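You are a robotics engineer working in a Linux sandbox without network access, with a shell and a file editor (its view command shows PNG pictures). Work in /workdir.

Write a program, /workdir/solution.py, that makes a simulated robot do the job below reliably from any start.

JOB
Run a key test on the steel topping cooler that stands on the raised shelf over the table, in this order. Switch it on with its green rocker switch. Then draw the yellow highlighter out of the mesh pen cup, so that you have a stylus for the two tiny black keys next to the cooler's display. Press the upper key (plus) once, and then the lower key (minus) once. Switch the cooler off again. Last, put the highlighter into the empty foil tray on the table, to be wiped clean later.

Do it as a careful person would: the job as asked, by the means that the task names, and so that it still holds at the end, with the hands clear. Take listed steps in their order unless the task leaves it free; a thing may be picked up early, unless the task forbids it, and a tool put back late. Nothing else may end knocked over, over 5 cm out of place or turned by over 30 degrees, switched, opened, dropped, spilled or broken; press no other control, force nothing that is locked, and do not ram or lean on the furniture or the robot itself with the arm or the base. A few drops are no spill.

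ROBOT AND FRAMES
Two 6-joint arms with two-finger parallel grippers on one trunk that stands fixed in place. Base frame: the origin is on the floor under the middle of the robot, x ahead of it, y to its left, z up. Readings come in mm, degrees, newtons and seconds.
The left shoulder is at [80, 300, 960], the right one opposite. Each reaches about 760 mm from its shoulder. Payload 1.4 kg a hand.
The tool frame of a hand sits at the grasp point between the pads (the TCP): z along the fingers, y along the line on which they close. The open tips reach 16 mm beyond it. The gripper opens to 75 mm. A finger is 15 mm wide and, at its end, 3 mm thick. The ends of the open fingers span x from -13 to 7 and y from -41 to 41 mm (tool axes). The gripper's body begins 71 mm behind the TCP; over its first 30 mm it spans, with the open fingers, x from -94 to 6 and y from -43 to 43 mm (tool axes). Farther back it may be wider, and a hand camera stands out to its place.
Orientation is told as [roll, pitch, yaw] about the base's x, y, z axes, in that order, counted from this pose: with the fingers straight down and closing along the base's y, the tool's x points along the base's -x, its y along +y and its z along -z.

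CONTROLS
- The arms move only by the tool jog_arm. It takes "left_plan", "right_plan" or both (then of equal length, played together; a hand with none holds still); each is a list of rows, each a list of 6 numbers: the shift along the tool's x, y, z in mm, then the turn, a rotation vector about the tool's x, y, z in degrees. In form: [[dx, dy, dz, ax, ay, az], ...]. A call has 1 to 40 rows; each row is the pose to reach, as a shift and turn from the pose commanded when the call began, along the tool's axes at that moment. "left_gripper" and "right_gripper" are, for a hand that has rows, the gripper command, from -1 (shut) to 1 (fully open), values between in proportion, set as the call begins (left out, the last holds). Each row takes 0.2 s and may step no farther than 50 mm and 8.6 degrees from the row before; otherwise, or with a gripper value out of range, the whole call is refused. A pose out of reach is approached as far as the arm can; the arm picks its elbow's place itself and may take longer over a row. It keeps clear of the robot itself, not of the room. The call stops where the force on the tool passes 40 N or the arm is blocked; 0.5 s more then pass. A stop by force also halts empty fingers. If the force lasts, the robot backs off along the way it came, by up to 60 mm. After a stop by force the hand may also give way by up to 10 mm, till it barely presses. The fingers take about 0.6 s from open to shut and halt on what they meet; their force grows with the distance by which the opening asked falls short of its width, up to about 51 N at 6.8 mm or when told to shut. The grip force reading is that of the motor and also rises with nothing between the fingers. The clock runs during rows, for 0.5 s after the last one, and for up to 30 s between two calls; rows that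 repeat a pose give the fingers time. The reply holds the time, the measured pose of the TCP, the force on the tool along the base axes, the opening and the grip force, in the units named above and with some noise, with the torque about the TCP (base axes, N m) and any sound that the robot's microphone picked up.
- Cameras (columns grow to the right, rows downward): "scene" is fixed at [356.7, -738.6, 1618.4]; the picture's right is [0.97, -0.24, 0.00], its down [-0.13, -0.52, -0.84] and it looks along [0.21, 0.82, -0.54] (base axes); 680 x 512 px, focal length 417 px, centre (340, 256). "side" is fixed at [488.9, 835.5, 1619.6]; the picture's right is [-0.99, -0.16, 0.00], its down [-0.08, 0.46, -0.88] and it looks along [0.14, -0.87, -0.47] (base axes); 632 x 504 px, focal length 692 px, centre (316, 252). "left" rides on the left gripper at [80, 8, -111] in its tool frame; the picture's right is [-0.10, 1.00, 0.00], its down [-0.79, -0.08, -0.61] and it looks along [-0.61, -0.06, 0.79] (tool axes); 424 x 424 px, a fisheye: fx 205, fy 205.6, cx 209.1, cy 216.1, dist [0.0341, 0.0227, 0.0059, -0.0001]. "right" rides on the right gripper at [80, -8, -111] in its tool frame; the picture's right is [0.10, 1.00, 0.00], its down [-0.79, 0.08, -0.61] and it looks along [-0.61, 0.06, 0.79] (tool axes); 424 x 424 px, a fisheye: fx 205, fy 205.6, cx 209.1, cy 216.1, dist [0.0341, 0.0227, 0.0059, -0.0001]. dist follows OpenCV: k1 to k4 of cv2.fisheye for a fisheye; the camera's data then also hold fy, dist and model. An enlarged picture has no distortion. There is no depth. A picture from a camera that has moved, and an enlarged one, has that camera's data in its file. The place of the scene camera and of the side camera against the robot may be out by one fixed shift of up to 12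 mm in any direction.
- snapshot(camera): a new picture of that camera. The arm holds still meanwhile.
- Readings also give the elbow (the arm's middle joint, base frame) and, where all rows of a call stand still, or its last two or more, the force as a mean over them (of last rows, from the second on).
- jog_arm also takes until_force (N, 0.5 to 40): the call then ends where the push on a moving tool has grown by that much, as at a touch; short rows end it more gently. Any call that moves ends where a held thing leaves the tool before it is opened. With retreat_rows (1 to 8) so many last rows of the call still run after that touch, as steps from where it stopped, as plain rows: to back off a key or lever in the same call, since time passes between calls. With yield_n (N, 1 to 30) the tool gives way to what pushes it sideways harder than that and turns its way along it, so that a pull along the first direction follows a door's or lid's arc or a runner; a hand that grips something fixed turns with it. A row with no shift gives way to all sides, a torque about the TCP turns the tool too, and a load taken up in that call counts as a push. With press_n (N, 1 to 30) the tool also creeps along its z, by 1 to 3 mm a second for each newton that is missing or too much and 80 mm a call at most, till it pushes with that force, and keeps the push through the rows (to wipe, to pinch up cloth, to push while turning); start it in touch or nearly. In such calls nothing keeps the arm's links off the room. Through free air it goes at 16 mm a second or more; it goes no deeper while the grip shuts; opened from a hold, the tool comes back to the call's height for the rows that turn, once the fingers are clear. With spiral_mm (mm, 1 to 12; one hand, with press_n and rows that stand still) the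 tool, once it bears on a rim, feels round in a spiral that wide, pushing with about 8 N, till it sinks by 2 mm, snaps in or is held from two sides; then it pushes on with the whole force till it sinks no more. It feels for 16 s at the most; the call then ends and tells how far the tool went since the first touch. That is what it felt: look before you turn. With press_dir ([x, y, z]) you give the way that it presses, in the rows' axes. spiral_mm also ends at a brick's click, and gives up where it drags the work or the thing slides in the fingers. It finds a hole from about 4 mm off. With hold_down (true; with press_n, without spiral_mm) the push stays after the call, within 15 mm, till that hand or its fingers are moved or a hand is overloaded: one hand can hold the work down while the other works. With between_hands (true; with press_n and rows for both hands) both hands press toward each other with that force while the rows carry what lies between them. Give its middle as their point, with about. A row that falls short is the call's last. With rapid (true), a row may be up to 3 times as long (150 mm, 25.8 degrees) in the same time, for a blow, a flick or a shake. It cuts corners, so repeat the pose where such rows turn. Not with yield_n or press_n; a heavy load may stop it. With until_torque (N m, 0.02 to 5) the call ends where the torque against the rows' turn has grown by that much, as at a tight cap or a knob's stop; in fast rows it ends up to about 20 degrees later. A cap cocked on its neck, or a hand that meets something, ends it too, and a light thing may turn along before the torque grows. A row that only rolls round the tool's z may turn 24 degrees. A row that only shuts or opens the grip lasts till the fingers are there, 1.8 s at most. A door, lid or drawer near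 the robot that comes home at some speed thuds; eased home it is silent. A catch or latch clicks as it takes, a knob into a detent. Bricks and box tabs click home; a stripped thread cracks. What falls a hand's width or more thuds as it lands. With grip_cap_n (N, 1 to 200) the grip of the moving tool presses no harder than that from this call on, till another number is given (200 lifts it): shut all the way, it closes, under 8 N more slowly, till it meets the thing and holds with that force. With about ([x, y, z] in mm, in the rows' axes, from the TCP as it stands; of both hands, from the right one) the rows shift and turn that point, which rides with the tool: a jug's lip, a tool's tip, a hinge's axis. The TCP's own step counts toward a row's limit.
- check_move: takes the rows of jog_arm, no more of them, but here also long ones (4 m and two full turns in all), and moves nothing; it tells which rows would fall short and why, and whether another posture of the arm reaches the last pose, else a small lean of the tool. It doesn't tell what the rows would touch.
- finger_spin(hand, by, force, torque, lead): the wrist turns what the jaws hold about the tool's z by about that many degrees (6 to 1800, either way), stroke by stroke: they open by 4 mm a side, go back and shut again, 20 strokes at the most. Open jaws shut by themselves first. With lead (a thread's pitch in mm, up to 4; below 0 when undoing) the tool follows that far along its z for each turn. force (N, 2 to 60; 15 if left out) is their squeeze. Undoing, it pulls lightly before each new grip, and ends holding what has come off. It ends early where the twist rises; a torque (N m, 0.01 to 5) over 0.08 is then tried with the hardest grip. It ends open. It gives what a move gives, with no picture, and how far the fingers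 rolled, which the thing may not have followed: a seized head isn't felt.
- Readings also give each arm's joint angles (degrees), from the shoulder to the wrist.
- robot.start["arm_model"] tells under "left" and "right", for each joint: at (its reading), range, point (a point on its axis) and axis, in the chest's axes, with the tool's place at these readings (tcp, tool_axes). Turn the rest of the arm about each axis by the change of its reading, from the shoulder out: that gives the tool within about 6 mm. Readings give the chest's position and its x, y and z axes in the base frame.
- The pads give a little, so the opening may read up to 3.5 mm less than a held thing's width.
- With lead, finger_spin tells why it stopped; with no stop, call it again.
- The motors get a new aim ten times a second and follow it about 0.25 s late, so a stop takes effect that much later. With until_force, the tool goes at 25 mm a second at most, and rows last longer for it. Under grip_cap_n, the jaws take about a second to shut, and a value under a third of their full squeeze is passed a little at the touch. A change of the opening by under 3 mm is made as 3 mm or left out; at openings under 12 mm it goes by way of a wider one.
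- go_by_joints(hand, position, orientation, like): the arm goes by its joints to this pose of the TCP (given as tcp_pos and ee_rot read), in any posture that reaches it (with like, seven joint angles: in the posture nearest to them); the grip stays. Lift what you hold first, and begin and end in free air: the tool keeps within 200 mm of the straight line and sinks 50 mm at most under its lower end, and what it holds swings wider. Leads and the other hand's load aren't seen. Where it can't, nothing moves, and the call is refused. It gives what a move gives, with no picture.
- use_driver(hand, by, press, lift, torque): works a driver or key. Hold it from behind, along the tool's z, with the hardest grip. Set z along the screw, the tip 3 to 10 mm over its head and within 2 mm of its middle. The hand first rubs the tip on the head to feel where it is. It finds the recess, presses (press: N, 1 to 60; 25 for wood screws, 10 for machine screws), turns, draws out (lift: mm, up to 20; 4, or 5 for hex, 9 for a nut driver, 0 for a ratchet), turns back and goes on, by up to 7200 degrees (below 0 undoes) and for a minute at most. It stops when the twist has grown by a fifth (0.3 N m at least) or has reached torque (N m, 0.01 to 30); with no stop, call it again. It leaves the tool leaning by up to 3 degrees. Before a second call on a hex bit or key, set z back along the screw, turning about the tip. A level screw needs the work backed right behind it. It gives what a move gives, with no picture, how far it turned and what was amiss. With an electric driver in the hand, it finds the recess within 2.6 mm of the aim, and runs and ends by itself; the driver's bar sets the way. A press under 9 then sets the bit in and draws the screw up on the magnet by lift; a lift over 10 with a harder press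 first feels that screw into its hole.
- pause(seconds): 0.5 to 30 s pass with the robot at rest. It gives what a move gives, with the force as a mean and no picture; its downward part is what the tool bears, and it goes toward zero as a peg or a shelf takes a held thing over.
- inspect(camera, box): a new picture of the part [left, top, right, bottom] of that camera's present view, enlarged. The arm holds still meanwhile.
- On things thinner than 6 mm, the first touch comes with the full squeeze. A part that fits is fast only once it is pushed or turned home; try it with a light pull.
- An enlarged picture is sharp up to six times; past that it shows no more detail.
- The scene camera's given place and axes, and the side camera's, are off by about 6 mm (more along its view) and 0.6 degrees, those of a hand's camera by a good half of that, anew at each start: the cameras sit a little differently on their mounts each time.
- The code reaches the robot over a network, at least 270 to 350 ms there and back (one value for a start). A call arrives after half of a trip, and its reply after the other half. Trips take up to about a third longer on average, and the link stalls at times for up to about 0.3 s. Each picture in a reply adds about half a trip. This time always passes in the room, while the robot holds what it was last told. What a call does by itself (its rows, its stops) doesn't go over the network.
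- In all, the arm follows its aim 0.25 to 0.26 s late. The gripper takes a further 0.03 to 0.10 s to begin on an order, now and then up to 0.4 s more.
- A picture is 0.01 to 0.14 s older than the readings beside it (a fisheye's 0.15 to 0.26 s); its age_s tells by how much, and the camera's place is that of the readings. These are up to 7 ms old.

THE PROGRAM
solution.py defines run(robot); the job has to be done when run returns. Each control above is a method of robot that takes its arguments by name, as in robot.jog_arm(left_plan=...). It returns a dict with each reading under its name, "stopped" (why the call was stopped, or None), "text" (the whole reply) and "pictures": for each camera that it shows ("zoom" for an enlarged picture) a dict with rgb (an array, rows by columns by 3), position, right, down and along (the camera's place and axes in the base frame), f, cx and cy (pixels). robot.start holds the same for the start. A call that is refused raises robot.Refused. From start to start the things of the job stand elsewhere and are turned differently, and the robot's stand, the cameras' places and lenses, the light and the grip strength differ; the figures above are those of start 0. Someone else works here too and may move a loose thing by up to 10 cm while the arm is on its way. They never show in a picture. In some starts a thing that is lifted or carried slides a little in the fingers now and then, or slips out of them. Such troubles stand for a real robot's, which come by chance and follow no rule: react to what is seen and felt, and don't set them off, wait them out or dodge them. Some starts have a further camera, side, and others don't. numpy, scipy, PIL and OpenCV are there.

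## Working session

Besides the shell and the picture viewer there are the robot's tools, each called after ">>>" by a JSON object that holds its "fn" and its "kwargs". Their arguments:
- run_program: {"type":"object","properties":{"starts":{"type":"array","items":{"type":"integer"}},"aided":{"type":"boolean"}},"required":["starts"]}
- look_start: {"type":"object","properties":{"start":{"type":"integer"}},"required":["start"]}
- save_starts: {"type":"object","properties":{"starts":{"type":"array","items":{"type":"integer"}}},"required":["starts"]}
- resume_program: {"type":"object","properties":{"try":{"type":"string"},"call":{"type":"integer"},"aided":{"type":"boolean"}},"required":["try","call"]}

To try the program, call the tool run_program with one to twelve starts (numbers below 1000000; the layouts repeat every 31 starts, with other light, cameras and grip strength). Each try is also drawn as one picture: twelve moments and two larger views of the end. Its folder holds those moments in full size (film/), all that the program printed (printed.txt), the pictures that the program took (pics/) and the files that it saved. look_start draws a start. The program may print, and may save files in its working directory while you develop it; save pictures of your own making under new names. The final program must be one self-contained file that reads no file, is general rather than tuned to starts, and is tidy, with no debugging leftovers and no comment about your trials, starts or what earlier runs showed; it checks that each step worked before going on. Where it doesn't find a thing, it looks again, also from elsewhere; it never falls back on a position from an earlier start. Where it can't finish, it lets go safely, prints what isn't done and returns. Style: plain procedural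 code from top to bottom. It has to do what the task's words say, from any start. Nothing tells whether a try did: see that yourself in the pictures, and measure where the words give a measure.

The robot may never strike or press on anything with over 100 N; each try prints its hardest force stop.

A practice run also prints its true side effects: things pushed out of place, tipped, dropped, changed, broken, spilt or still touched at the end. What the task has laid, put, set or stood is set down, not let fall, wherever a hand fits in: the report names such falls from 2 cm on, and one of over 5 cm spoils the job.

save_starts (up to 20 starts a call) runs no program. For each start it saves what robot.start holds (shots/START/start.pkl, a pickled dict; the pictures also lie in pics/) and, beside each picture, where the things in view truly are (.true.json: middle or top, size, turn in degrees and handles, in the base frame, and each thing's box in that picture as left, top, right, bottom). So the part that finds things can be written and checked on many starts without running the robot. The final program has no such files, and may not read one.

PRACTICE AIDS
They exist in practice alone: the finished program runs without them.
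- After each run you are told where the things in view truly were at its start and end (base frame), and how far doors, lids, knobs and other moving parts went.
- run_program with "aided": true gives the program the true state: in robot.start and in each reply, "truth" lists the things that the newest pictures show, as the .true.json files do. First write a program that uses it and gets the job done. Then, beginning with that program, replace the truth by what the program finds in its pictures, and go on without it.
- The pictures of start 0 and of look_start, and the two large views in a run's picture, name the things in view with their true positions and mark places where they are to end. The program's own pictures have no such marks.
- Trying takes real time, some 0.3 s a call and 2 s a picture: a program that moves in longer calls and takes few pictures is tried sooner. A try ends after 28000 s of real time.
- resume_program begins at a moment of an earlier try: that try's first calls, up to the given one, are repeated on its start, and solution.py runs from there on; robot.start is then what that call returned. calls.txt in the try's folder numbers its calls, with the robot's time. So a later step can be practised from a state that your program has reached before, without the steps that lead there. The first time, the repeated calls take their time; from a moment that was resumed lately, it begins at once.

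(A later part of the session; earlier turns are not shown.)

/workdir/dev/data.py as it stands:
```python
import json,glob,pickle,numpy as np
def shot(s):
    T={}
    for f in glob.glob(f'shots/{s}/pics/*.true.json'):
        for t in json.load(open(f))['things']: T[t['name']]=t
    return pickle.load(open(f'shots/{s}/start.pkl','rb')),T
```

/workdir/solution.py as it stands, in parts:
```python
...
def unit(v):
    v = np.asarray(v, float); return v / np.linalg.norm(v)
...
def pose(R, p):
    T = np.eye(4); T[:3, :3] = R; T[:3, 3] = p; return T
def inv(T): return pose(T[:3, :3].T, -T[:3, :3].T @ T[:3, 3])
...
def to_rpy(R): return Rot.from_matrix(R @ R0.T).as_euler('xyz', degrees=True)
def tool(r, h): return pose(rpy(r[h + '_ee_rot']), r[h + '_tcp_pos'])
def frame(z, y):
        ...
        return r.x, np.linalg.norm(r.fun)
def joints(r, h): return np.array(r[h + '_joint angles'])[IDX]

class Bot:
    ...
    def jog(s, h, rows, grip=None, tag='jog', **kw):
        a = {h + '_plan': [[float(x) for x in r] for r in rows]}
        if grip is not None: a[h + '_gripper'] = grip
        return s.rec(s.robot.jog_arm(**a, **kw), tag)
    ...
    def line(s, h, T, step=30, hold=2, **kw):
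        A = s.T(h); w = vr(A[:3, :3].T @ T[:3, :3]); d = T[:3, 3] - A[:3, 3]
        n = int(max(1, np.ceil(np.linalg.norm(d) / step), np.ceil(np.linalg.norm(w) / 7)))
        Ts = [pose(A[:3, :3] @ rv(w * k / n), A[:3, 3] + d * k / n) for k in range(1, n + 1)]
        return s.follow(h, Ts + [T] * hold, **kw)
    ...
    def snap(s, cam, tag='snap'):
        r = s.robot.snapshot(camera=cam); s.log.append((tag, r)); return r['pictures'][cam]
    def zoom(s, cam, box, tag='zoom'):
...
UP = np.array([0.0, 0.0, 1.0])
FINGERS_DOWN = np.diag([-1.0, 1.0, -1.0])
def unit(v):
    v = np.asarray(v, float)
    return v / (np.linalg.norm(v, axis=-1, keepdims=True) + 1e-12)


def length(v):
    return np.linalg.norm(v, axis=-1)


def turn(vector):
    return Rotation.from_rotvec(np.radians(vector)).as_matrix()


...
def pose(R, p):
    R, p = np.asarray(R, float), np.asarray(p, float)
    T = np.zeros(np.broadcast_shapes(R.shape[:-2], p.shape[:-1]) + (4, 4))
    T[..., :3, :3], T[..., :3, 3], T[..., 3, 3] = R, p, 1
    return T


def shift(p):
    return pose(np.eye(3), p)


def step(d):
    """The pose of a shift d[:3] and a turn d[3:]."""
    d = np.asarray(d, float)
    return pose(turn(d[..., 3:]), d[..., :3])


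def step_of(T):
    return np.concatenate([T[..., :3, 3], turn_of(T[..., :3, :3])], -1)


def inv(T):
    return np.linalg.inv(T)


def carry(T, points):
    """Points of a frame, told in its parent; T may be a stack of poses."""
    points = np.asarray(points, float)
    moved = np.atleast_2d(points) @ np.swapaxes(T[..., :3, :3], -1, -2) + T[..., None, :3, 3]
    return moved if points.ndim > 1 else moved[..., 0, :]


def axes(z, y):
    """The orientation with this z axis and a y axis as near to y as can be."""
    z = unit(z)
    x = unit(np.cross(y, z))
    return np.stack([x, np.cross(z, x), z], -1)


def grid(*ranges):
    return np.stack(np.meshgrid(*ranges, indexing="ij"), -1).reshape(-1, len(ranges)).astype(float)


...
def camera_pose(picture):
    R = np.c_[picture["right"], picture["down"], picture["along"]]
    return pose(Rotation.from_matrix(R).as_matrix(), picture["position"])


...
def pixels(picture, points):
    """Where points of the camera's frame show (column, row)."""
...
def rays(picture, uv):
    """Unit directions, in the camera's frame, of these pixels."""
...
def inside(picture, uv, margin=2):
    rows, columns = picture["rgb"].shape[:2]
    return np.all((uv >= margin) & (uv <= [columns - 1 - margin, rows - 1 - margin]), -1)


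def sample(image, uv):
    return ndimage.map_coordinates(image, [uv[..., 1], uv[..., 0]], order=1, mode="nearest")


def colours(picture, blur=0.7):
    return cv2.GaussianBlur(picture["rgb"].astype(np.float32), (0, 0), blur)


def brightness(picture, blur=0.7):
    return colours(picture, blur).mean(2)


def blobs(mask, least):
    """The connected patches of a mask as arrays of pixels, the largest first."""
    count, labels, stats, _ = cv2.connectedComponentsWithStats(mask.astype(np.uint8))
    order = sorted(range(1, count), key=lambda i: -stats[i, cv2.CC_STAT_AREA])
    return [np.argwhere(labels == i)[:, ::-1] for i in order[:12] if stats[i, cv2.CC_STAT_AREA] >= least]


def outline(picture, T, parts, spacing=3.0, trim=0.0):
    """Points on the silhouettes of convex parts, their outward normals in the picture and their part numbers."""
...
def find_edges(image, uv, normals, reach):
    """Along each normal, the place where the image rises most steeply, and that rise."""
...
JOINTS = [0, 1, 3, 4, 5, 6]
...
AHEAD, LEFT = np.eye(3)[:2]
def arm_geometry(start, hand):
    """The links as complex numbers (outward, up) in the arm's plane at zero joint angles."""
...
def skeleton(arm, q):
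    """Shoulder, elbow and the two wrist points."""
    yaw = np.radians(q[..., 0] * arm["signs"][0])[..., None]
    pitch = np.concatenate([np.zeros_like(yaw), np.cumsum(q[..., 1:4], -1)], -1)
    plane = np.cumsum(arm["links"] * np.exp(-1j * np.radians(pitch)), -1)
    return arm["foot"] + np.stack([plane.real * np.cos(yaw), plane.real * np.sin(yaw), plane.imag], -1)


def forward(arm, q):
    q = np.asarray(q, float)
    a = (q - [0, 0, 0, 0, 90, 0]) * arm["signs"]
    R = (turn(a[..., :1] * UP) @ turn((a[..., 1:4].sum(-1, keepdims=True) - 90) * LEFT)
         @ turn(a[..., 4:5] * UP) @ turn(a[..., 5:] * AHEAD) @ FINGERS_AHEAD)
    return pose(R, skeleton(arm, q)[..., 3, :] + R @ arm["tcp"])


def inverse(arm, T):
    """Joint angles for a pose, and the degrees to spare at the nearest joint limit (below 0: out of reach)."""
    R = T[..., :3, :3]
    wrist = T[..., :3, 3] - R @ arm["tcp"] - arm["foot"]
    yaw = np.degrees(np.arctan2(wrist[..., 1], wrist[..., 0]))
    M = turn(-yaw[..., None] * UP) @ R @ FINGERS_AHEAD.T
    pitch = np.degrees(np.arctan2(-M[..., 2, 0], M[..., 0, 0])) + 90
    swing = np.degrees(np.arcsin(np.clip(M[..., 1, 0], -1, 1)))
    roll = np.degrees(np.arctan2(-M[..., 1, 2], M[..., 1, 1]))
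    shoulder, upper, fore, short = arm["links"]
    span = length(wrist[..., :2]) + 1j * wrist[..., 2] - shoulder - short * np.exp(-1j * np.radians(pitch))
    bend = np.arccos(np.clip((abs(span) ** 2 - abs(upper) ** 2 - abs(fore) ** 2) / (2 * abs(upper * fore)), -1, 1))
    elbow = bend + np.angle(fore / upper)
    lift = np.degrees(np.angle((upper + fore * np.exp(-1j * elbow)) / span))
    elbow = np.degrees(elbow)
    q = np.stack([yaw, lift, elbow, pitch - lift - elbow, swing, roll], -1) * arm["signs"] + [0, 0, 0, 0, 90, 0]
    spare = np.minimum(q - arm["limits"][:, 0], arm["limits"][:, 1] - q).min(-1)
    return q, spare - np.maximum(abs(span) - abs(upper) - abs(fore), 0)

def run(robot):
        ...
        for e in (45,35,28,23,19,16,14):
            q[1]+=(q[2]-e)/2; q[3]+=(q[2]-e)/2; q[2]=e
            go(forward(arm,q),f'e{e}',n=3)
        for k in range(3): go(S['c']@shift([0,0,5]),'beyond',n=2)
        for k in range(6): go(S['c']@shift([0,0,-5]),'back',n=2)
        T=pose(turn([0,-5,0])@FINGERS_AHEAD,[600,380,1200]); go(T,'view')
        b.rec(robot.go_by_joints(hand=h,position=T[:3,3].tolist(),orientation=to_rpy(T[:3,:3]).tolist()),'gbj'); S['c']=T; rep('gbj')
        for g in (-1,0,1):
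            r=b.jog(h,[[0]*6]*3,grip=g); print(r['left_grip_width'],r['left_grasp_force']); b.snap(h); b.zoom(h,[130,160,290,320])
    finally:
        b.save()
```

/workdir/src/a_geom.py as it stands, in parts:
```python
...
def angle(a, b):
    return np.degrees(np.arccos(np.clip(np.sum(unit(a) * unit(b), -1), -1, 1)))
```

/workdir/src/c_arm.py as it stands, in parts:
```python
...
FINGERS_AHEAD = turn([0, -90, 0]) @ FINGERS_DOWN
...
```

View /workdir/v/a.png

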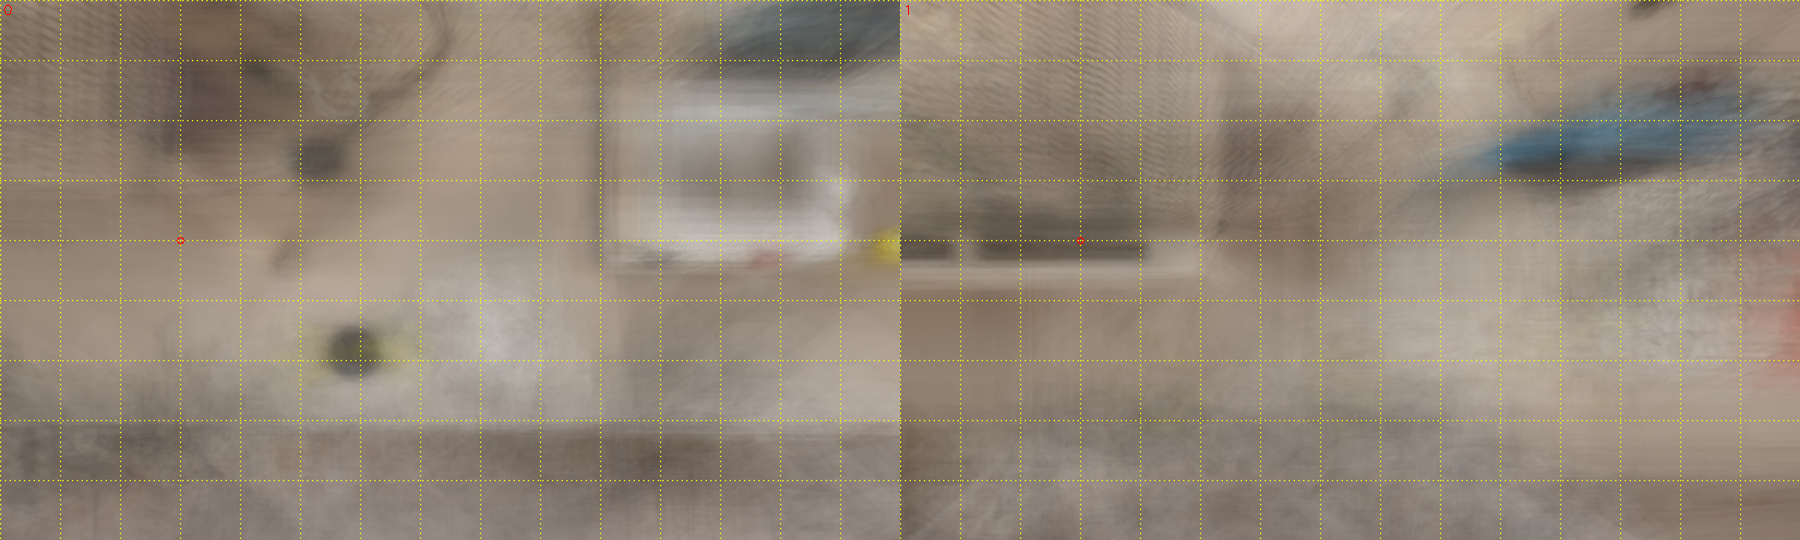

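```bash
cd /workdir
cat > src/d_fit.py <<'E'

def fit_outline(picture, image, T, parts, sigma, reaches, keep=None, trim=0.0):
    """Lay a model's outline on the edges where the image rises outward.

    sigma is the doubt about the given pose (shift and turn in the model's frame), reaches the search widths in mm.
    Gives the pose, the share of the outline that met an edge, and the pose's information matrix.
    """
    prior = T
    scale = picture["f"] / length(carry(T, np.concatenate(parts).mean(0)))
    coarse = max(1.0, scale / 2)
    for reach in reaches:
        points, normals, _ = outline(picture, T, parts, 2.5 * coarse, trim * coarse)
        uv = pixels(picture, carry(T, points))
        used = inside(picture, uv, 4) & (keep(points, uv) if keep else True)
        if used.sum() < 12:
            return T, 0.0, np.zeros((6, 6))
        edges, rise = find_edges(image, uv[used], normals[used], np.ceil(2 * reach * max(scale, 1)) / 2)
        clear = rise > max(0.3 * np.percentile(rise, 75), 1e-3)
        points, normals, edges = points[used][clear], normals[used][clear], edges[clear]

        def misses(d):
            return np.sum((pixels(picture, carry(T @ step(d), points)) - edges) * normals, -1) / coarse

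        for _ in range(5):
            miss = misses(np.zeros(6))
            slope = (misses(1e-3 * np.eye(6)) - miss).T / 1e-3
            weight = 1 / (1 + (miss / (0.4 * max(reach, 1))) ** 2)
            information = slope.T @ (slope * weight[:, None])
            pull = step_of(inv(prior) @ T) / np.square(sigma)
            T = T @ step(-np.linalg.solve(information + np.diag(1 / np.square(sigma)), slope.T @ (miss * weight) + pull))
    return T, np.sum(np.abs(misses(np.zeros(6))) < 0.8) / used.sum(), information


def pattern_match(picture, image, poses, dark, light):
    """For each pose, how well the image correlates with a pattern of dark and light points."""
    pattern = np.r_[np.zeros(len(dark)), np.ones(len(light))]
    scores = []
    for chunk in np.array_split(poses, 1 + len(poses) // 3000):
        uv = pixels(picture, carry(chunk, np.r_[dark, light]))
        seen, values = inside(picture, uv), sample(image, uv)
        mean = (values * seen).sum(1, keepdims=True) / (seen.sum(1, keepdims=True) + 1e-6)
        scores.append(unit((values - mean) * seen) @ unit(pattern - pattern.mean()))
    return np.concatenate(scores)


# ---------------------------------------------------------------- the cooler's panel
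# Its frame lies in the rocker's middle: x into the cooler, y to the left, z up.

TABLE_Z = 850.0
ROCKER_Z = 1250.0
ROCKER_ON = np.array([-4.6, 0.0, 8.5])
ROCKER_OFF = np.array([-4.6, 0.0, -8.5])
PLUS_KEY = np.array([-4.0, -29.5, -39.3])
MINUS_KEY = np.array([-4.0, -29.5, -58.3])
VENTS = grid([7.6], -80.8 - 14 * np.arange(9), 28.9 - 26 * np.arange(5))
PANEL_PARTS = ([grid([4.3, 7.6], [-47.7, 56.7], [-67.4, -30.7]), grid([5.7, 7.6], [-13.9, 13.9], [-16.4, 16.4])]
               + [vent + grid([0], [-2.93, 2.93], [-8.42, 8.42]) for vent in VENTS])
PANEL_DARK = np.r_[VENTS, grid([4], np.linspace(-43, 52, 12), [-63, -35]), grid([4], [-43, -15, 52], [-55, -49, -43])]
PANEL_LIGHT = np.r_[VENTS + [0, 7, 0], VENTS[:5] + [0, 14, 0], VENTS[::2] + [0, 0, 13],
                    grid([7.6], np.linspace(-43, 52, 8), [-74, -24]), grid([7.6], [-55, 62], [-62, -49, -36])]


def search_panel(picture, camera):
    """The panel's pose in the camera's frame, sought round every green spot; None if it isn't there."""
    rgb = colours(picture)
    green = (rgb[..., 1] - rgb[..., 0] > 0.15 * (rgb[..., 1] + rgb[..., 0] + 20)) & (rgb[..., 1] > rgb[..., 2] + 4)
    gray = brightness(picture)
    for blob in blobs(green, 8):
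        ray = rays(picture, blob.mean(0))
        way = camera[:3, :3] @ ray
        depths = np.geomspace(130, 1100, 130)
        depths = depths[np.abs(camera[2, 3] + depths * way[2] - ROCKER_Z) < 30 + 0.12 * depths]
        depths = depths[np.abs(np.log(np.sqrt(len(blob)) * depths / picture["f"] / 20)) < 0.6]
        if not len(depths):
            continue
        facing = np.degrees(np.arctan2(way[1], way[0]))
        trials = grid(depths, facing + np.arange(-66, 67, 6), [-4, 0, 4], np.arange(-8, 9, 2))
        R = turn(trials[:, 1:2] * UP) @ turn(trials[:, 2:3] * LEFT) @ turn(trials[:, 3:] * AHEAD)
        poses = pose(camera[:3, :3].T @ R, trials[:, :1] * ray)
        scores = pattern_match(picture, gray, poses, PANEL_DARK, PANEL_LIGHT)
        if scores.max() > 0.55:
            return poses[np.argmax(scores)]
    return None


def fit_panel(picture, guess, doubt):
    """The panel's pose in the camera's frame, up to doubt mm from a guess, with its information; or None."""
    gray = brightness(picture)
    across = axes(guess[:3, 3], [0, 1, 0])
    span = np.linspace(-doubt, doubt, 2 * int(doubt / 2.5) + 1)
    poses = shift(grid(span, span, [-doubt / 2, 0, doubt / 2]) @ across.T) @ guess
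    T = poses[np.argmax(pattern_match(picture, gray, poses, PANEL_DARK, PANEL_LIGHT))]
    T, share, information = fit_outline(picture, gray, T, PANEL_PARTS, [20, 20, 20, 5, 5, 5], (4, 3, 2, 1.2), trim=1.0)
    return (T, information) if share > 0.4 else None


# ---------------------------------------------------------------- the fingers, as their camera sees them

FINGERTIP = np.array([5.0, 0.0, 16.0])
FINGER = np.array([[5, 0, 16], [5, 1.4, 16], [-5, 0, 16], [-5, 1.4, 16], [-13, 0, 8], [7, 0, -9], [7, 6, -9]], float)


def fit_fingers(picture, tool, opening):
    """Where the point midway between the fingertips lies in the camera's frame; None if they don't stand out."""
    parts = [(FINGER + [0, opening / 2, 0]) * [1, side, 1] for side in (-1, 1)]
    gray = np.log(brightness(picture) + 30)

    def near_tip(points, uv=None):
        return (points - FINGERTIP) @ [0.85, 0, 0.52] > -10.5

    points, normals, _ = outline(picture, tool, parts, 1.5)
    points, normals = points[near_tip(points)], normals[near_tip(points)]
    poses = shift(grid(np.arange(-11, 11.1, 0.7), np.arange(-11, 11.1, 0.7), np.arange(-14, 15, 2))) @ tool
    uv = pixels(picture, carry(poses, points))
    width = 1.2 * picture["f"] / 205
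    contrast = np.minimum(sample(gray, uv + width * normals) - sample(gray, uv - width * normals), 0.4).mean(1)
    T, share, _ = fit_outline(picture, brightness(picture), poses[np.argmax(contrast)], parts,
                              [8, 8, 8, 0.01, 0.01, 0.01], (1, 0.7), near_tip)
    return carry(T, FINGERTIP) if share > 0.8 else None

E
cat > src/e_move.py <<'E'

# ---------------------------------------------------------------- the robot's state and its calibration

HANDS = ("left", "right")
FRICTION_BAND = np.array([0.22, 0.65, 0.5, 0.45, 0.3, 0.2])
STIFFNESS = np.array([80.0, 80, 80, 10, 10, 10])


class Stuck(Exception):
    """A step could not be done."""


def new_rig(robot):
    rig = dict(robot=robot, reading=robot.start, panel=None, cup=None, tray=None, holder=None, grasp=None, sights=[])
    for hand in HANDS:
        rig[hand] = arm_geometry(robot.start, hand)
        mount = inv(read_tool(rig, hand)) @ camera_pose(robot.start["pictures"][hand])
        rig[hand].update(mount=mount, mount_error=np.zeros(6), offsets=np.zeros(6), command=None, fingertips=[])
    return rig


def read_tool(rig, hand):
    R = Rotation.from_euler("xyz", rig["reading"][hand + "_ee_rot"], degrees=True).as_matrix()
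    return pose(R @ FINGERS_DOWN, rig["reading"][hand + "_tcp_pos"])


def opening(rig, hand):
    return rig["reading"][hand + "_grip_width"]


def jacobian(arm, q, point=(0, 0, 0)):
    """mm that a point of the tool moves for a degree of each joint."""
    return (carry(forward(arm, q + 0.01 * np.eye(6)), point) - carry(forward(arm, q), point)).T / 0.01


def joints(rig, hand):
    """The true joint angles: the readings, sharpened by the read tool position, plus the calibrated offsets."""
    arm = rig[hand]
    q = np.array(rig["reading"][hand + "_joint angles"], float)[JOINTS]
    J = jacobian(arm, q)
    miss = read_tool(rig, hand)[:3, 3] - forward(arm, q)[:3, 3]
    return q + J.T @ np.linalg.solve(J @ J.T + 4 * np.eye(3), miss) + arm["offsets"]


def tool_pose(rig, hand):
    return forward(rig[hand], joints(rig, hand))


def mount(rig, hand):
    return rig[hand]["mount"] @ step(rig[hand]["mount_error"])


def photograph(rig, camera, around=None, margin=8):
    """A picture, enlarged round these points of the room if given; its "pose" is the camera's best known pose."""
    lens = rig["robot"].start["pictures"][camera]
    place = tool_pose(rig, camera) @ mount(rig, camera) if camera in HANDS else camera_pose(lens)
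    if around is None:
        picture = rig["robot"].snapshot(camera=camera)["pictures"][camera]
    else:
        uv = pixels(lens, carry(inv(place), around))
        size = np.array(lens["rgb"].shape[1::-1])
        half = np.clip(np.ptp(uv, axis=0).max() / 2 + margin, 30, 120)
        middle = np.clip((uv.min(0) + uv.max(0)) / 2, half, size - half)
        box = [int(v) for v in np.r_[middle - half, middle + half]]
        picture = rig["robot"].inspect(camera=camera, box=box)["pictures"]["zoom"]
    return dict(picture, pose=place)


def calibrate(rig):
    """Fit the joints' offsets, the hand cameras' mounts and the panel's place to all that has been seen of them."""
    def unpack(x):
        return dict(left=x[:12], right=x[12:24]), pose(turn(x[27] * UP), x[24:27])

    def misses(x):
        errors, panel = unpack(x)
        out = [[(x[26] - ROCKER_Z) / 2]]
        for hand in HANDS:
            out.append(errors[hand] / [0.5, 1, 1, 2, 2, 2, 3, 3, 5, 0.3, 0.3, 0.3])
            if rig[hand]["fingertips"]:
                seen = np.median(rig[hand]["fingertips"], 0)
                out.append((carry(rig[hand]["mount"] @ step(errors[hand][6:]), seen) - FINGERTIP) / 0.2)
        for hand, q, seen, weight in rig["sights"]:
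            camera = forward(rig[hand], q + errors[hand][:6]) @ rig[hand]["mount"] @ step(errors[hand][6:])
            out.append(weight @ step_of(inv(camera @ seen) @ panel))
        return np.concatenate(out)

    known = [rig[hand][part] for hand in HANDS for part in ("offsets", "mount_error")]
    x = np.concatenate(known + [step_of(rig["panel"])[[0, 1, 2, 5]]])
    errors, rig["panel"] = unpack(least_squares(misses, x, loss="soft_l1", f_scale=2.5).x)
    for hand in HANDS:
        rig[hand].update(offsets=errors[hand][:6], mount_error=errors[hand][6:])


# ---------------------------------------------------------------- keeping clear

HAND_BALLS = np.array([[-19, -20, -92, 26], [-19, 20, -92, 26], [-69, -20, -92, 26], [-69, 20, -92, 26],
                       [-44, 0, -125, 36], [-44, 0, -166, 46], [10, 0, -125, 12], [45, 0, -120, 12], [82, 0, -116, 24]])
FINGER_BALLS = np.array([[0, 2, 10, 6], [-3, 3, -4, 9], [-8, 7, -24, 14], [-16, 11, -48, 22]])
FURNITURE = [([-4, -208, -142], [420, 1100, 330]), ([-64, -205, -185], [420, 1100, -126]),
             ([-64, -200, -400], [-20, -150, -142]), ([-314, -2500, -445], [450, 1500, -400]),
             ([-65, -1090, -400], [420, -685, -280]), ([110, -1090, -400], [420, -685, 0])]
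STAND = [([-130, -390, 0], [130, 390, 895]), ([-90, -70, 0], [70, 70, 1800])]


def balls(rig, hand, q, width=None):
    """Balls (centres and radii) that cover the arm, the hand and what it holds."""
    arm = rig[hand]
    half = (opening(rig, hand) if width is None else width) / 2
    own = [HAND_BALLS] + [(FINGER_BALLS + [0, half, 0, 0]) * [1, side, 1, 1] for side in (-1, 1)]
    if rig["holder"] == hand:
        own.append(np.c_[carry(rig["grasp"], grid([0], [0], np.linspace(-48, 48, 6))), np.full(6, 12)])
    own = np.concatenate(own)
    bones = skeleton(arm, q)
    along = np.array([[0.5, 0.5, 0, 0], [0, 1, 0, 0], [0, 0.75, 0.25, 0], [0, 0.5, 0.5, 0], [0, 0.25, 0.75, 0], [0, 0, 1, 0]])
    short = unit(bones[..., 3, :] - bones[..., 2, :])
    motor = bones[..., 3, :] + 55 * np.cross(short, unit(np.cross(UP, bones[..., 0, :] - arm["foot"])))
    centres = np.concatenate([along @ bones, motor[..., None, :], carry(forward(arm, q), own[:, :3])], -2)
    return centres, np.r_[np.full(7, 42), own[:, 3]]


def obstacles(rig):
    boxes = [(np.eye(4), low, high) for low, high in STAND]
    if rig["panel"] is not None:
        boxes += [(rig["panel"], low, high) for low, high in FURNITURE]
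    if rig["cup"] is not None:
        boxes.append((shift(rig["cup"]), [-45, -45, 0], [45, 45, 128]))
    if rig["tray"] is not None:
        boxes.append((rig["tray"], [-102, -67, 0], [102, 67, 44]))
    return boxes


def gaps(rig, hand, q, width=None):
    """For each ball of an arm in these postures, the gap to the room and to the other arm."""
    centres, radii = balls(rig, hand, q, width)
    other = HANDS[hand == "left"]
    gap = np.full(centres.shape[:-1], 1e3)
    for centre, radius in zip(*balls(rig, other, joints(rig, other))):
        gap = np.minimum(gap, length(centres - centre) - radius)
    for frame, low, high in obstacles(rig):
        local = (centres - frame[:3, 3]) @ frame[:3, :3]
        beyond = np.maximum(np.subtract(low, local), local - high)
        gap = np.minimum(gap, length(np.maximum(beyond, 0)) + np.minimum(beyond.max(-1), 0))
    return gap - radii


def route(rig, hand, goal):
    """Postures that lead to the goal with room to spare, by way of one more if the straight way is tight."""
    start = joints(rig, hand)
    ends = gaps(rig, hand, np.array([start, goal]))
    wanted = np.minimum(ends.min(0) - 3, 35)
    share = np.linspace(0, 1, 25)[:, None]

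    def shortfall(way):
        points = np.concatenate([a + (b - a) * share for a, b in zip(way, way[1:])])
        return max((wanted - gaps(rig, hand, points)).max(), 0)

    if shortfall([start, goal]) == 0:
        return [goal]
    random = np.random.default_rng(0)
    vias = start + (goal - start) * random.random((400, 1)) + random.normal(size=(400, 6)) * [15, 22, 22, 25, 15, 15]
    vias = np.clip(vias, rig[hand]["limits"][:, 0] + 8, rig[hand]["limits"][:, 1] - 8)
    vias = vias[np.argsort(length(vias - start) + length(vias - goal))]
    for via in vias:
        if shortfall([start, via, goal]) == 0:
            return [via, goal]
    raise Stuck("the arm has no clear way")


# ---------------------------------------------------------------- moving

def jog(rig, hand, rows, width=None, **options):
    if width is not None:
        options[hand + "_gripper"] = float(np.clip(width / 37.5 - 1, -1, 1))
    options[hand + "_plan"] = np.asarray(rows, float).tolist()
    rig["reading"] = rig["robot"].jog_arm(**options)
    return rig["reading"]


def set_fingers(rig, hand, width, **options):
    return jog(rig, hand, np.zeros((3, 6)), width, **options)


def anchor(rig, hand):
    """Command the pose where the hand is, so that the commanded pose, which rows count from, is known."""
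    arm = rig[hand]
    arm["command"] = joints(rig, hand) - arm["offsets"]
    try:
        rig["reading"] = rig["robot"].go_by_joints(
            hand=hand, position=rig["reading"][hand + "_tcp_pos"], orientation=rig["reading"][hand + "_ee_rot"],
            like=rig["reading"][hand + "_joint angles"])
    except rig["robot"].Refused:
        pass


def command(rig, hand, aims, pace=35.0, **options):
    """Lead the motors' aim through these joint angles, at up to pace mm a row. False if the arm was stopped."""
    arm = rig[hand]
    way = [arm["command"]]
    for aim in aims:
        aim = np.clip(aim - arm["offsets"], arm["limits"][:, 0] + 1, arm["limits"][:, 1] - 1)
        fine = way[-1] + (aim - way[-1]) * np.linspace(0, 1, 41)[:, None]
        moves = step_of(inv(forward(arm, fine[:-1])) @ forward(arm, fine[1:]))
        count = int(40 * max(length(moves[:, :3]).max() / pace, length(moves[:, 3:]).max() / 7,
                             np.abs(aim - way[-1]).max() / 360)) + 1
        way += list(fine[0] + (aim - fine[0]) * np.arange(1, count + 1)[:, None] / count)
    way.append(way[-1])
    for first in range(1, len(way), 40):
        part = np.array(way[first:first + 40])
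        reply = jog(rig, hand, step_of(inv(forward(arm, arm["command"])) @ forward(arm, part)), **options)
        arm["command"] = part[-1]
        if reply["stopped"] or "out of reach" in reply["text"]:
            anchor(rig, hand)
            return False
    return True


def past_friction(rig, hand, goal):
    """The aim that brings each joint to rest at the goal, although friction holds it back."""
    now = joints(rig, hand)
    way = np.clip((goal - now) / 0.1, -1, 1)
    spring = (rig[hand]["command"] + rig[hand]["offsets"] - now) * np.sign(way)
    return goal + way * np.clip(spring, 0.8 * FRICTION_BAND, 2.5 * FRICTION_BAND)


def travel(rig, hand, goal):
    """Go to a posture through free air."""
    for _ in range(2):
        way = [joints(rig, hand)] + route(rig, hand, goal)
        if command(rig, hand, way[1:-1] + [goal + FRICTION_BAND * np.sign(goal - way[-2])]):
            return
    raise Stuck("the arm was stopped on its way")


def glide(rig, hand, T, pace=15.0):
    """Move the tool to a pose in a straight line. False if the arm was stopped."""
    now = tool_pose(rig, hand)
    move = step_of(inv(now) @ T)
    count = int(max(length(move[:3]) / (0.8 * pace), length(move[3:]) / 5)) + 1
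    way = np.r_[[joints(rig, hand)], inverse(rig[hand], now @ step(move * np.arange(1, count + 1)[:, None] / count))[0]]
    return command(rig, hand, way[1:] + 0.8 * FRICTION_BAND * np.clip(np.diff(way, axis=0) / 0.1, -1, 1), pace + 15)


def settle(rig, hand, T, point, within=1.2):
    """Nudge the joints till this point of the tool lies where the pose puts it."""
    goal = inverse(rig[hand], T)[0]
    for _ in range(5):
        if length(carry(tool_pose(rig, hand), point) - carry(forward(rig[hand], goal), point)) < within:
            return
        command(rig, hand, [past_friction(rig, hand, goal)])


def best_posture(rig, hand, poses, cost=0.0, room=15.0, width=None):
    """The number of the cheapest pose that the arm can take with some room, and its posture; or None, None."""
    q, spare = inverse(rig[hand], poses)
    cost = np.where(spare > 5, cost + 30 / np.maximum(spare, 1), np.inf)
    order = np.argsort(cost)[:np.isfinite(cost).sum()]
    for first in range(0, len(order), 300):
        part = order[first:first + 300]
        free = part[gaps(rig, hand, q[part], width).min(-1) > room]
        if len(free):
            return free[0], q[free[0]]
    return None, None

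E
cat > src/f_panel.py <<'E'

# ---------------------------------------------------------------- finding the cooler

def lookout(rig, hand, bearing=0.0):
    """A drawn-in posture with the camera facing the room."""
    return np.array([bearing * rig[hand]["signs"][0], -35, 118, 17, 90, 0])


def raise_hands(rig):
    for hand in HANDS:
        anchor(rig, hand)
        T = tool_pose(rig, hand)
        glide(rig, hand, pose(turn([0, -25, 0]) @ T[:3, :3], T[:3, 3] + [-10, 0, 170]), 30)
        travel(rig, hand, lookout(rig, hand))


def sight_panel(rig, hand, doubt=8.0, learn=True):
    """Measure the panel with a hand's camera. Gives the tool's pose as the panel tells it, or None."""
    picture = photograph(rig, hand)
    guess = inv(picture["pose"]) @ rig["panel"]
    if doubt > 20:
        guess, doubt = search_panel(picture, picture["pose"]), 8.0
        if guess is None:
            return None
    if opening(rig, hand) > 60:
        tips = fit_fingers(picture, inv(rig[hand]["mount"]), opening(rig, hand))
        rig[hand]["fingertips"] += [] if tips is None else [tips]
    if length(guess[:3, 3]) > 330:
        picture = photograph(rig, hand, carry(picture["pose"] @ guess, np.concatenate(PANEL_PARTS)))
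    found = fit_panel(picture, guess, doubt)
    if found is None:
        return None
    seen, information = found
    if learn:
        spread = 4 * np.linalg.inv(information + 1e-4 * np.eye(6)) + np.diag(np.square([1, 1, 1, 0.25, 0.25, 0.25]))
        weight = np.linalg.cholesky(np.linalg.inv(spread)).T
        rig["sights"].append((hand, joints(rig, hand) - rig[hand]["offsets"], seen, weight))
        calibrate(rig)
    return rig["panel"] @ inv(mount(rig, hand) @ seen)


def find_panel(rig):
    for hand, bearing in (("left", 0), ("right", 0), ("left", 45), ("right", -45), ("left", -35), ("right", 35),
                          ("left", 20), ("right", -20), ("left", 75), ("right", -75)):
        travel(rig, hand, lookout(rig, hand, bearing))
        picture = photograph(rig, hand)
        seen = search_panel(picture, picture["pose"])
        if seen is not None:
            rig["panel"] = picture["pose"] @ seen
            if sight_panel(rig, hand, 15) is not None:
                return
            rig["panel"] = None
    raise Stuck("the cooler's panel was not found")


def learn_arm(rig, hand):
    """Look at the panel from several postures, which tells the arm's true joint angles and its camera's place."""
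    middle = carry(rig["panel"], [0, -50, -30])
    toward = unit((middle - rig[hand]["foot"]) * [1, 1, 0])
    distance = length((middle - rig[hand]["foot"])[:2])
    seen = 0
    for back, height, pitch, swing, roll in ((230, 0, 20, 0, 0), (180, -110, 5, -20, -60), (150, 10, -10, 0, -90),
                                             (170, -20, -5, 20, 70), (140, -30, -12, 0, 0)):
        R = turn(swing * UP) @ axes(toward, np.cross(UP, toward)) @ turn([0, pitch, 0]) @ turn([0, 0, roll])
        backs = back + np.arange(0, 700, 10.0)
        reach = np.minimum(distance, 760) - backs
        places = np.c_[rig[hand]["foot"][:2] + reach[:, None] * toward[:2], np.full(len(backs), middle[2] + height)]
        _, q = best_posture(rig, hand, pose(R, places[reach > 300]), backs[reach > 300], 45)
        if q is not None:
            travel(rig, hand, q)
            seen += sight_panel(rig, hand, 40 if seen < 2 else 15) is not None
    if seen < 2:
        raise Stuck("the panel could not be measured")

E
cat > dev/dbg.py <<'E'

# ---- dev only
import pickle, time
np.set_printoptions(suppress=True, linewidth=200, precision=2)
LOG = []
_photograph = photograph
def photograph(rig, camera, around=None, margin=8):
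    import sys
    p = _photograph(rig, camera, around, margin)
    LOG.append((sys._getframe(1).f_code.co_name, dict(pictures={camera: p}, rig={k: (dict(v) if k in HANDS else v) for k, v in rig.items() if k not in ('robot', 'sights', 'reading')}, reading={k: v for k, v in rig['reading'].items() if k != 'pictures'})))
    return p
_jog = jog
def jog(rig, hand, rows, width=None, **options):
    r = _jog(rig, hand, rows, width, **options)
    extra = [l for l in r['text'].split('\n') if not l.startswith(('left_', 'right_', 'chest', 'clock', 'left joints', 'right joints'))]
    if extra: print('   [%.0fs]' % r['clock'], extra)
    return r
def savelog(): pickle.dump(LOG, open('log.pkl', 'wb'))
E
cat > mk.sh <<'E'
#!/bin/bash
cat src/[a-y]_*.py dev/dbg.py "$@" > solution.py
E
./mk.sh; cat > t4.py <<'E'
exec(open('solution.py').read()); exec(open('dev/data.py').read())
class R: pass
out=[]
for s in range(40):
    r=R(); r.start,T=shot(s); rig=new_rig(r)
    for h in HANDS:
        t=fit_fingers(r.start['pictures'][h],inv(rig[h]['mount']),74.9)
        if t is not None: out.append(carry(rig[h]['mount'],t))
print(len(out),np.mean(out,0),np.median(out,0),np.std(out,0))
for s in (1,2,3,4,5,30):
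    L=pickle.load(open(f'runs/004_start{s}/log.pkl','rb')); r=R(); r.start=L[0][1]; rig=new_rig(r); h='right' if s==1 else 'left'
    o=[fit_fingers(x['pictures'][h],inv(rig[h]['mount']),74.9) for t,x in L if t=='hand']; o=np.array([carry(inv(rig[h]['mount']),FINGERTIP)-x for x in o if x is not None])
    print(s,len(o),np.median(o,0),np.std(o,0))
E
time python3 t4.py
```

```text
23 [ 6.48  0.21 15.71] [ 6.38  0.26 15.62] [2.13 1.94 3.67]
1 4 [ 0.31 -2.51  8.4 ] [0.04 0.18 0.1 ]
2 4 [ 1.27  1.89 -2.29] [0.04 0.1  0.16]
3 4 [1.45 0.8  5.2 ] [0.06 0.2  0.28]
4 1 [3.14 1.24 1.89] [0. 0. 0.]
5 4 [-3.93 -1.79 -0.27] [0.06 0.14 0.12]
30 3 [-0.34  0.29 -6.98] [0.05 0.19 0.1 ]
real	0m14.388s
user	0m13.506s
sys	0m0.984s
```

```bash
cd /workdir
python3 - <<'E'
s=open('src/d_fit.py').read()
s=s.replace("FINGERTIP = np.array([5.0, 0.0, 16.0])","FINGERTIP = np.array([6.3, 0.0, 15.6])")
s=s.replace("FINGER = np.array([[5, 0, 16], [5, 1.4, 16], [-5, 0, 16], [-5, 1.4, 16], [-13, 0, 8], [7, 0, -9], [7, 6, -9]], float)","FINGER = FINGERTIP + [[0, 0, 0], [0, 1.4, 0], [-10, 0, 0], [-10, 1.4, 0], [-18, 0, -8], [2, 0, -25], [2, 6, -25]]")
open('src/d_fit.py','w').write(s)
E
cat > dev/e4.py <<'E'
def run(robot):
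    rig=new_rig(robot)
    try:
        raise_hands(rig); find_panel(rig); print('panel',step_of(rig['panel']))
        hand=min(HANDS,key=lambda h:length(rig[h]['foot']-rig['panel'][:3,3])); arm=rig[hand]
        learn_arm(rig,hand); print('panel',step_of(rig['panel']),len(rig['sights']),arm['offsets'],arm['mount_error'],len(arm['fingertips']))
        set_fingers(rig,hand,0)
        P=rig['panel']; n=P[:3,0]
        for spot in (ROCKER_ON,ROCKER_OFF):
            G=grid(np.arange(-40,41,2),np.arange(-30,15,2),np.arange(-100,-50,10))
            R=P[:3,:3]@turn(G[:,:1]*UP)@turn(G[:,1:2]*LEFT)@FINGERS_AHEAD@turn(G[:,2:]*UP); tip=np.array([1,0,16.])
            Ts=pose(R,carry(P,spot+[3,0,0])-R@tip)
            i,q=best_posture(rig,hand,Ts,angle(R[:,:,2],n)/10+np.abs(G[:,2]+90)/30,-10)
            if i is None: i=np.argmax(inverse(arm,Ts)[1])
            print(G[i],inverse(arm,Ts[i])); T=shift(-3*n)@Ts[i]
            def rep(tag):
                S=sight_panel(rig,hand,learn=False); t=carry(inv(P)@tool_pose(rig,hand),tip)-spot
                s=None if S is None else carry(inv(P)@S,tip)-spot
                tr=[x['now'] for x in rig['robot'].snapshot(camera=hand)['truth'] if x['name']=='topping cooler power switch'] if tag[0]=='F' else ''
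                print(tag,'seen',s,'kin',t,'F',P[:3,:3].T@rig['reading'][hand+'_ft_force'],'q3 %.1f'%joints(rig,hand)[2],tr); return s,t,tr
            if spot is ROCKER_ON: travel(rig,hand,inverse(arm,shift(-35*n)@T)[0])
            else: glide(rig,hand,shift(-25*n)@T)
            s,t,_=rep('35'); err=P[:3,:3]@(s-t)
            for gap in (10,4,0):
                TT=shift(-gap*n-err)@T
                glide(rig,hand,TT); 
                if gap: rep('glide'); settle(rig,hand,TT,tip)
                s,t,_=rep(str(gap)); err=P[:3,:3]@(s-t)
            q0=joints(rig,hand); q1=inverse(arm,shift(2*n-err)@T)[0]; base=past_friction(rig,hand,q1)
            for F in (0,3,6,9,12,16,20):
                command(rig,hand,[base+np.degrees(np.degrees(jacobian(arm,q1,tip).T@n*F/1000)/STIFFNESS)])
                s,t,tr=rep('F%d'%F)
                if tr and tr[0]*spot[2]>0: break
            glide(rig,hand,shift(-35*n-err)@T); rep('back')
            photograph(rig,hand,carry(P,np.concatenate(PANEL_PARTS[:2])))
    finally:
        savelog()
E
./mk.sh dev/e4.py
```

```text
(no output)
```

>>> {"fn": "run_program", "kwargs": {"starts": [5,9], "aided": true}}

```text
start 5: the program ran to its end; ended at 100 s after 80 calls; force stops 0; side effects: none; picture: runs/006_start5/film.png
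truly, at the start (base frame, mm): topping cooler power switch middle [750.0, 269.0, 1250.0], turned to -7.0 degrees (shut -7.0, open 7.0); highlighter middle [557.0, -28.0, 914.0], turned 2.0 degrees; topping cooler warmer key middle [748.0, 239.0, 1210.0], slid to -0.0 (shut 0.0, open 2.0); topping cooler colder key middle [748.0, 239.0, 1191.0], slid to -0.0 (shut 0.0, open 2.0); foil tray middle [592.0, -231.0, 871.0], turned 60.0 degrees; mesh pen cup middle [570.0, -25.0, 899.0], turned 2.0 degrees; pan divider bar middle [728.0, 299.0, 1115.0], turned 2.0 degrees
truly, at the end (base frame, mm): topping cooler power switch middle [750.0, 269.0, 1250.0], turned to -7.0 degrees (shut -7.0, open 7.0); highlighter middle [557.0, -28.0, 914.0], turned 2.0 degrees; topping cooler warmer key middle [748.0, 239.0, 1210.0], slid to -0.0 (shut 0.0, open 2.0); topping cooler colder key middle [748.0, 239.0, 1191.0], slid to -0.0 (shut 0.0, open 2.0); foil tray middle [592.0, -231.0, 871.0], turned 60.0 degrees; pan divider bar middle [728.0, 299.0, 1115.0], turned 2.0 degrees; salt shaker middle [842.0, 228.0, 1407.0], turned -58.0 degrees; spice shaker middle [827.0, 152.0, 1415.0], turned -50.0 degrees; pan divider bar middle [719.0, 619.0, 1115.0], turned 1.0 degrees; desk fan speed dial middle [908.0, 275.0, 1570.0], turned to 0.0 degrees (shut 0.0, open 180.0); tape roll middle [1000.0, 299.0, 939.0], turned to -0.0 degrees (shut 0.0, open 360.0); mesh pen cup middle [570.0, -25.0, 899.0], turned 2.0 degrees
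truly, parts that move: topping cooler power switch turns from -7 (shut) to 7 (open) degrees: -7 at the start, -7 to 7 on the way, -7 at the end; topping cooler warmer key slides from 0 (shut) to 2 (open) mm: -0 at the start, -0 to -0 on the way, -0 at the end; topping cooler colder key slides from 0 (shut) to 2 (open) mm: -0 at the start, -0 to -0 on the way, -0 at the end; desk fan speed dial turns from 0 (shut) to 180 (open) degrees: 0 at the start, 0 to 0 on the way, 0 at the end; tape roll turns from 0 (shut) to 360 (open) degrees: -0 at the start, -0 to -0 on the way, -0 at the end
panel [ 745.09  276.68 1250.12    0.      0.      2.86]
panel [ 743.19  273.42 1251.36    0.      0.      2.22] 6 [ 0.    0.25 -0.05  2.54  0.34 -2.63] [-3.24 -2.45 -1.03  0.14 -0.29 -0.05] 4
[  0.   0. -90.] (array([-1.32, 40.73, 39.71,  9.56, 90.9 , 90.  ]), np.float64(25.94389066348279))
35 seen [-33.37  -0.86   2.37] kin [-35.09   0.67   1.84] F [ 3.6  -0.04  3.3 ] q3 60.6 
glide seen [-12.61  -1.31   2.17] kin [-12.51   0.94   0.99] F [-10.83  -0.48  -6.7 ] q3 50.0 
10 seen [-7.7   1.11 -7.99] kin [-9.65  2.46 -7.43] F [ 5.7  -0.12  2.8 ] q3 50.9 
glide seen [-8.79 -0.04  6.06] kin [-8.91  0.15  5.25] F [-5.87  0.93 -2.8 ] q3 46.5 
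4 seen [-3.59  1.41  0.01] kin [-6.53  0.68  0.88] F [ 3.9  -0.15 -0.3 ] q3 46.2 
0 seen [-5.35  1.06  6.91] kin [-5.41 -0.23  6.45] F [-8.69  0.34 -3.3 ] q3 44.0 
F0 seen [-0.25  0.59  0.44] kin [ 0.75 -0.8   0.01] F [-8.85  1.54 -3.5 ] q3 41.3 [-3.3]
   [68s] ['heard: click']
F3 seen [1.43 1.57 0.56] kin [ 2.4   0.93 -0.8 ] F [-13.39   0.62  -5.6 ] q3 40.9 [7.0]
back seen [-32.39   1.23  -3.14] kin [-34.51  -0.29  -3.15] F [ 6.78 -0.66  3.3 ] q3 61.7 
[  0.   0. -90.] (array([-1.32, 38.18, 48.2 ,  3.62, 90.9 , 90.  ]), np.float64(28.000000000000014))
35 seen [-24.67   0.39   1.54] kin [-26.07   0.26   0.1 ] F [-2.79  0.21 -1.6 ] q3 63.0 
glide seen [-10.5    0.39   0.82] kin [-12.82  -0.27  -0.34] F [-7.03 -0.63 -3.2 ] q3 57.3 
10 seen [-9.37  0.32 -0.14] kin [-11.16   0.09  -1.11] F [-11.98   0.86  -6.9 ] q3 56.4 
glide seen [-4.41  0.22  1.23] kin [-7.03 -0.5   0.64] F [-7.2   0.08 -3.6 ] q3 54.1 
4 seen [-3.93  0.09 -1.88] kin [-5.57  0.07 -2.08] F [2.21 0.11 2.5 ] q3 53.7 
0 seen [-1.22  0.07  2.73] kin [-3.32  0.19  2.24] F [-7.89  0.41 -3.8 ] q3 51.5 
F0 seen [ 0.   -0.32  0.91] kin [-0.52  0.18  0.44] F [-8.22 -0.38 -3.4 ] q3 50.2 [6.9]
F3 seen [ 0.43 -0.26  0.55] kin [ 0.25  1.41 -0.4 ] F [-8.71  0.04 -3.1 ] q3 50.0 [6.2]
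F6 seen [ 1.34 -0.19  0.46] kin [ 0.8   2.21 -1.03] F [-9.62 -0.23 -0.3 ] q3 49.9 [5.4]
   [96s] ['heard: click']
F9 seen [ 3.08  0.7  -1.64] kin [ 2.87  3.54 -3.44] F [-6.39  0.35  1.4 ] q3 49.8 [-7.0]
back seen [-34.7    0.94  -4.73] kin [-36.64  -0.19  -4.79] F [ 5.96 -1.13  2.6 ] q3 68.1

start 9: the program ran to its end; ended at 101 s after 80 calls; force stops 0; side effects: none; picture: runs/006_start9/film.png
truly, at the start (base frame, mm): topping cooler power switch middle [802.0, 261.0, 1250.0], turned to -7.0 degrees (shut -7.0, open 7.0); highlighter middle [581.0, -16.0, 914.0], turned -4.0 degrees; topping cooler warmer key middle [797.0, 231.0, 1210.0], slid to -0.0 (shut 0.0, open 2.0); topping cooler colder key middle [797.0, 231.0, 1191.0], slid to -0.0 (shut 0.0, open 2.0); foil tray middle [551.0, -207.0, 871.0], turned 51.0 degrees; mesh pen cup middle [594.0, -15.0, 899.0], turned -4.0 degrees; pan divider bar middle [783.0, 293.0, 1115.0], turned -3.0 degrees
truly, at the end (base frame, mm): topping cooler power switch middle [802.0, 261.0, 1250.0], turned to -7.0 degrees (shut -7.0, open 7.0); highlighter middle [581.0, -16.0, 914.0], turned -4.0 degrees; topping cooler warmer key middle [797.0, 231.0, 1210.0], slid to -0.0 (shut 0.0, open 2.0); topping cooler colder key middle [797.0, 231.0, 1191.0], slid to -0.0 (shut 0.0, open 2.0); foil tray middle [551.0, -207.0, 871.0], turned 51.0 degrees; pan divider bar middle [783.0, 293.0, 1115.0], turned -3.0 degrees; salt shaker middle [890.0, 211.0, 1407.0], turned -64.0 degrees; spice shaker middle [867.0, 137.0, 1415.0], turned -56.0 degrees; pan divider bar middle [804.0, 612.0, 1115.0], turned -4.0 degrees; tape roll middle [1053.0, 267.0, 939.0], turned to -0.0 degrees (shut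 0.0, open 360.0)
truly, parts that move: topping cooler power switch turns from -7 (shut) to 7 (open) degrees: -7 at the start, -7 to 7 on the way, -7 at the end; topping cooler warmer key slides from 0 (shut) to 2 (open) mm: -0 at the start, -0 to -0 on the way, -0 at the end; topping cooler colder key slides from 0 (shut) to 2 (open) mm: -0 at the start, -0 to -0 on the way, -0 at the end; tape roll turns from 0 (shut) to 360 (open) degrees: -0 at the start, -0 to -0 on the way, -0 at the end
panel [ 799.74  247.52 1250.22    0.      0.     -5.57]
panel [ 800.28  276.93 1250.45    0.      0.     -2.8 ] 6 [ 0.    0.21 -0.39  1.3   3.34 -1.72] [ 0.41  1.27 -7.03 -0.5   0.22  0.11] 4
[  16.  -22. -100.] (array([  1.8 ,  67.86,  13.75, -14.32, 103.89,  94.27]), np.float64(-0.7332786832074873))
35 seen [-34.72  -4.02   0.21] kin [-35.99  -0.86   0.68] F [-7.74 -1.38 -1.7 ] q3 56.1 
glide seen [-10.86   0.84   2.16] kin [-12.47   3.74   2.79] F [-10.43  -1.61  -3.8 ] q3 38.9 
10 seen [-9.65  1.31 -0.61] kin [-11.34   3.45   0.78] F [ 0.74 -0.86  0.3 ] q3 38.7 
glide seen [-5.81  1.41  4.42] kin [-6.99  0.99  4.64] F [-15.76   0.93  -4.5 ] q3 32.2 
4 seen [-2.71  1.6  -3.9 ] kin [-4.1   2.35 -3.19] F [-8.29 -0.4  -1.  ] q3 32.7 
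0 seen [-1.98  1.78  4.5 ] kin [-2.97  0.79  5.96] F [4.99 0.24 2.1 ] q3 24.9 
F0 seen [-1.33  1.76  3.78] kin [-0.43  0.65  5.25] F [-3.95  1.01 -0.6 ] q3 18.2 [-6.5]
F3 seen [-1.21  1.74  3.34] kin [-0.23  0.71  4.33] F [0.96 0.75 1.9 ] q3 18.9 [-6.1]
F6 seen [-1.03  1.73  1.94] kin [ 3.05  0.6  -2.09] F [-3.62  0.42  2.5 ] q3 15.0 [-5.9]
F9 seen [-0.9   1.74  1.79] kin [ 1.14 -0.78  1.68] F [-4.91  0.16  2.4 ] q3 17.5 [-5.7]
   [74s] ['heard: click']
F12 seen [ 0.82  1.68 -1.87] kin [ 2.73  0.3  -3.44] F [-0.76  1.16  3.1 ] q3 20.1 [7.0]
back seen [-31.42  -0.32  -5.98] kin [-33.24  -0.24  -4.58] F [7.7  0.18 1.9 ] q3 55.9 
[ 12. -18. -90.] (array([  0.65,  59.37,  28.76, -16.39,  99.37,  86.93]), np.float64(15.010008823092853))
35 seen [-24.08  -3.32  -0.19] kin [-25.42  -0.9    0.22] F [-7.65 -1.17 -3.1 ] q3 53.2 
glide seen [-11.5   -1.65   3.25] kin [-13.06   1.     3.67] F [-9.86 -0.98 -2.2 ] q3 43.9 
10 seen [-9.26  0.39 -1.45] kin [-11.     2.82  -0.6 ] F [-5.59 -0.37 -1.3 ] q3 43.5 
glide seen [-5.93  0.48  6.87] kin [-7.43  1.15  7.05] F [-14.83   0.18  -4.5 ] q3 37.8 
4 seen [-4.05  1.01 -0.37] kin [-5.8   3.43  0.77] F [ 2.31 -0.09  1.8 ] q3 38.7 
0 seen [-2.53 -0.29  3.9 ] kin [-4.1   0.67  4.55] F [-9.8  -0.28 -2.7 ] q3 35.5 
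   [97s] ['heard: click']
F0 seen [1.56 0.44 0.3 ] kin [ 0.19 -0.21  0.88] F [-11.71  -0.17  -1.8 ] q3 32.0 [-7.0]
back seen [-33.14  -0.63  -4.73] kin [-34.78   1.66  -3.11] F [ 7.12 -0.15  0.9 ] q3 59.1
```

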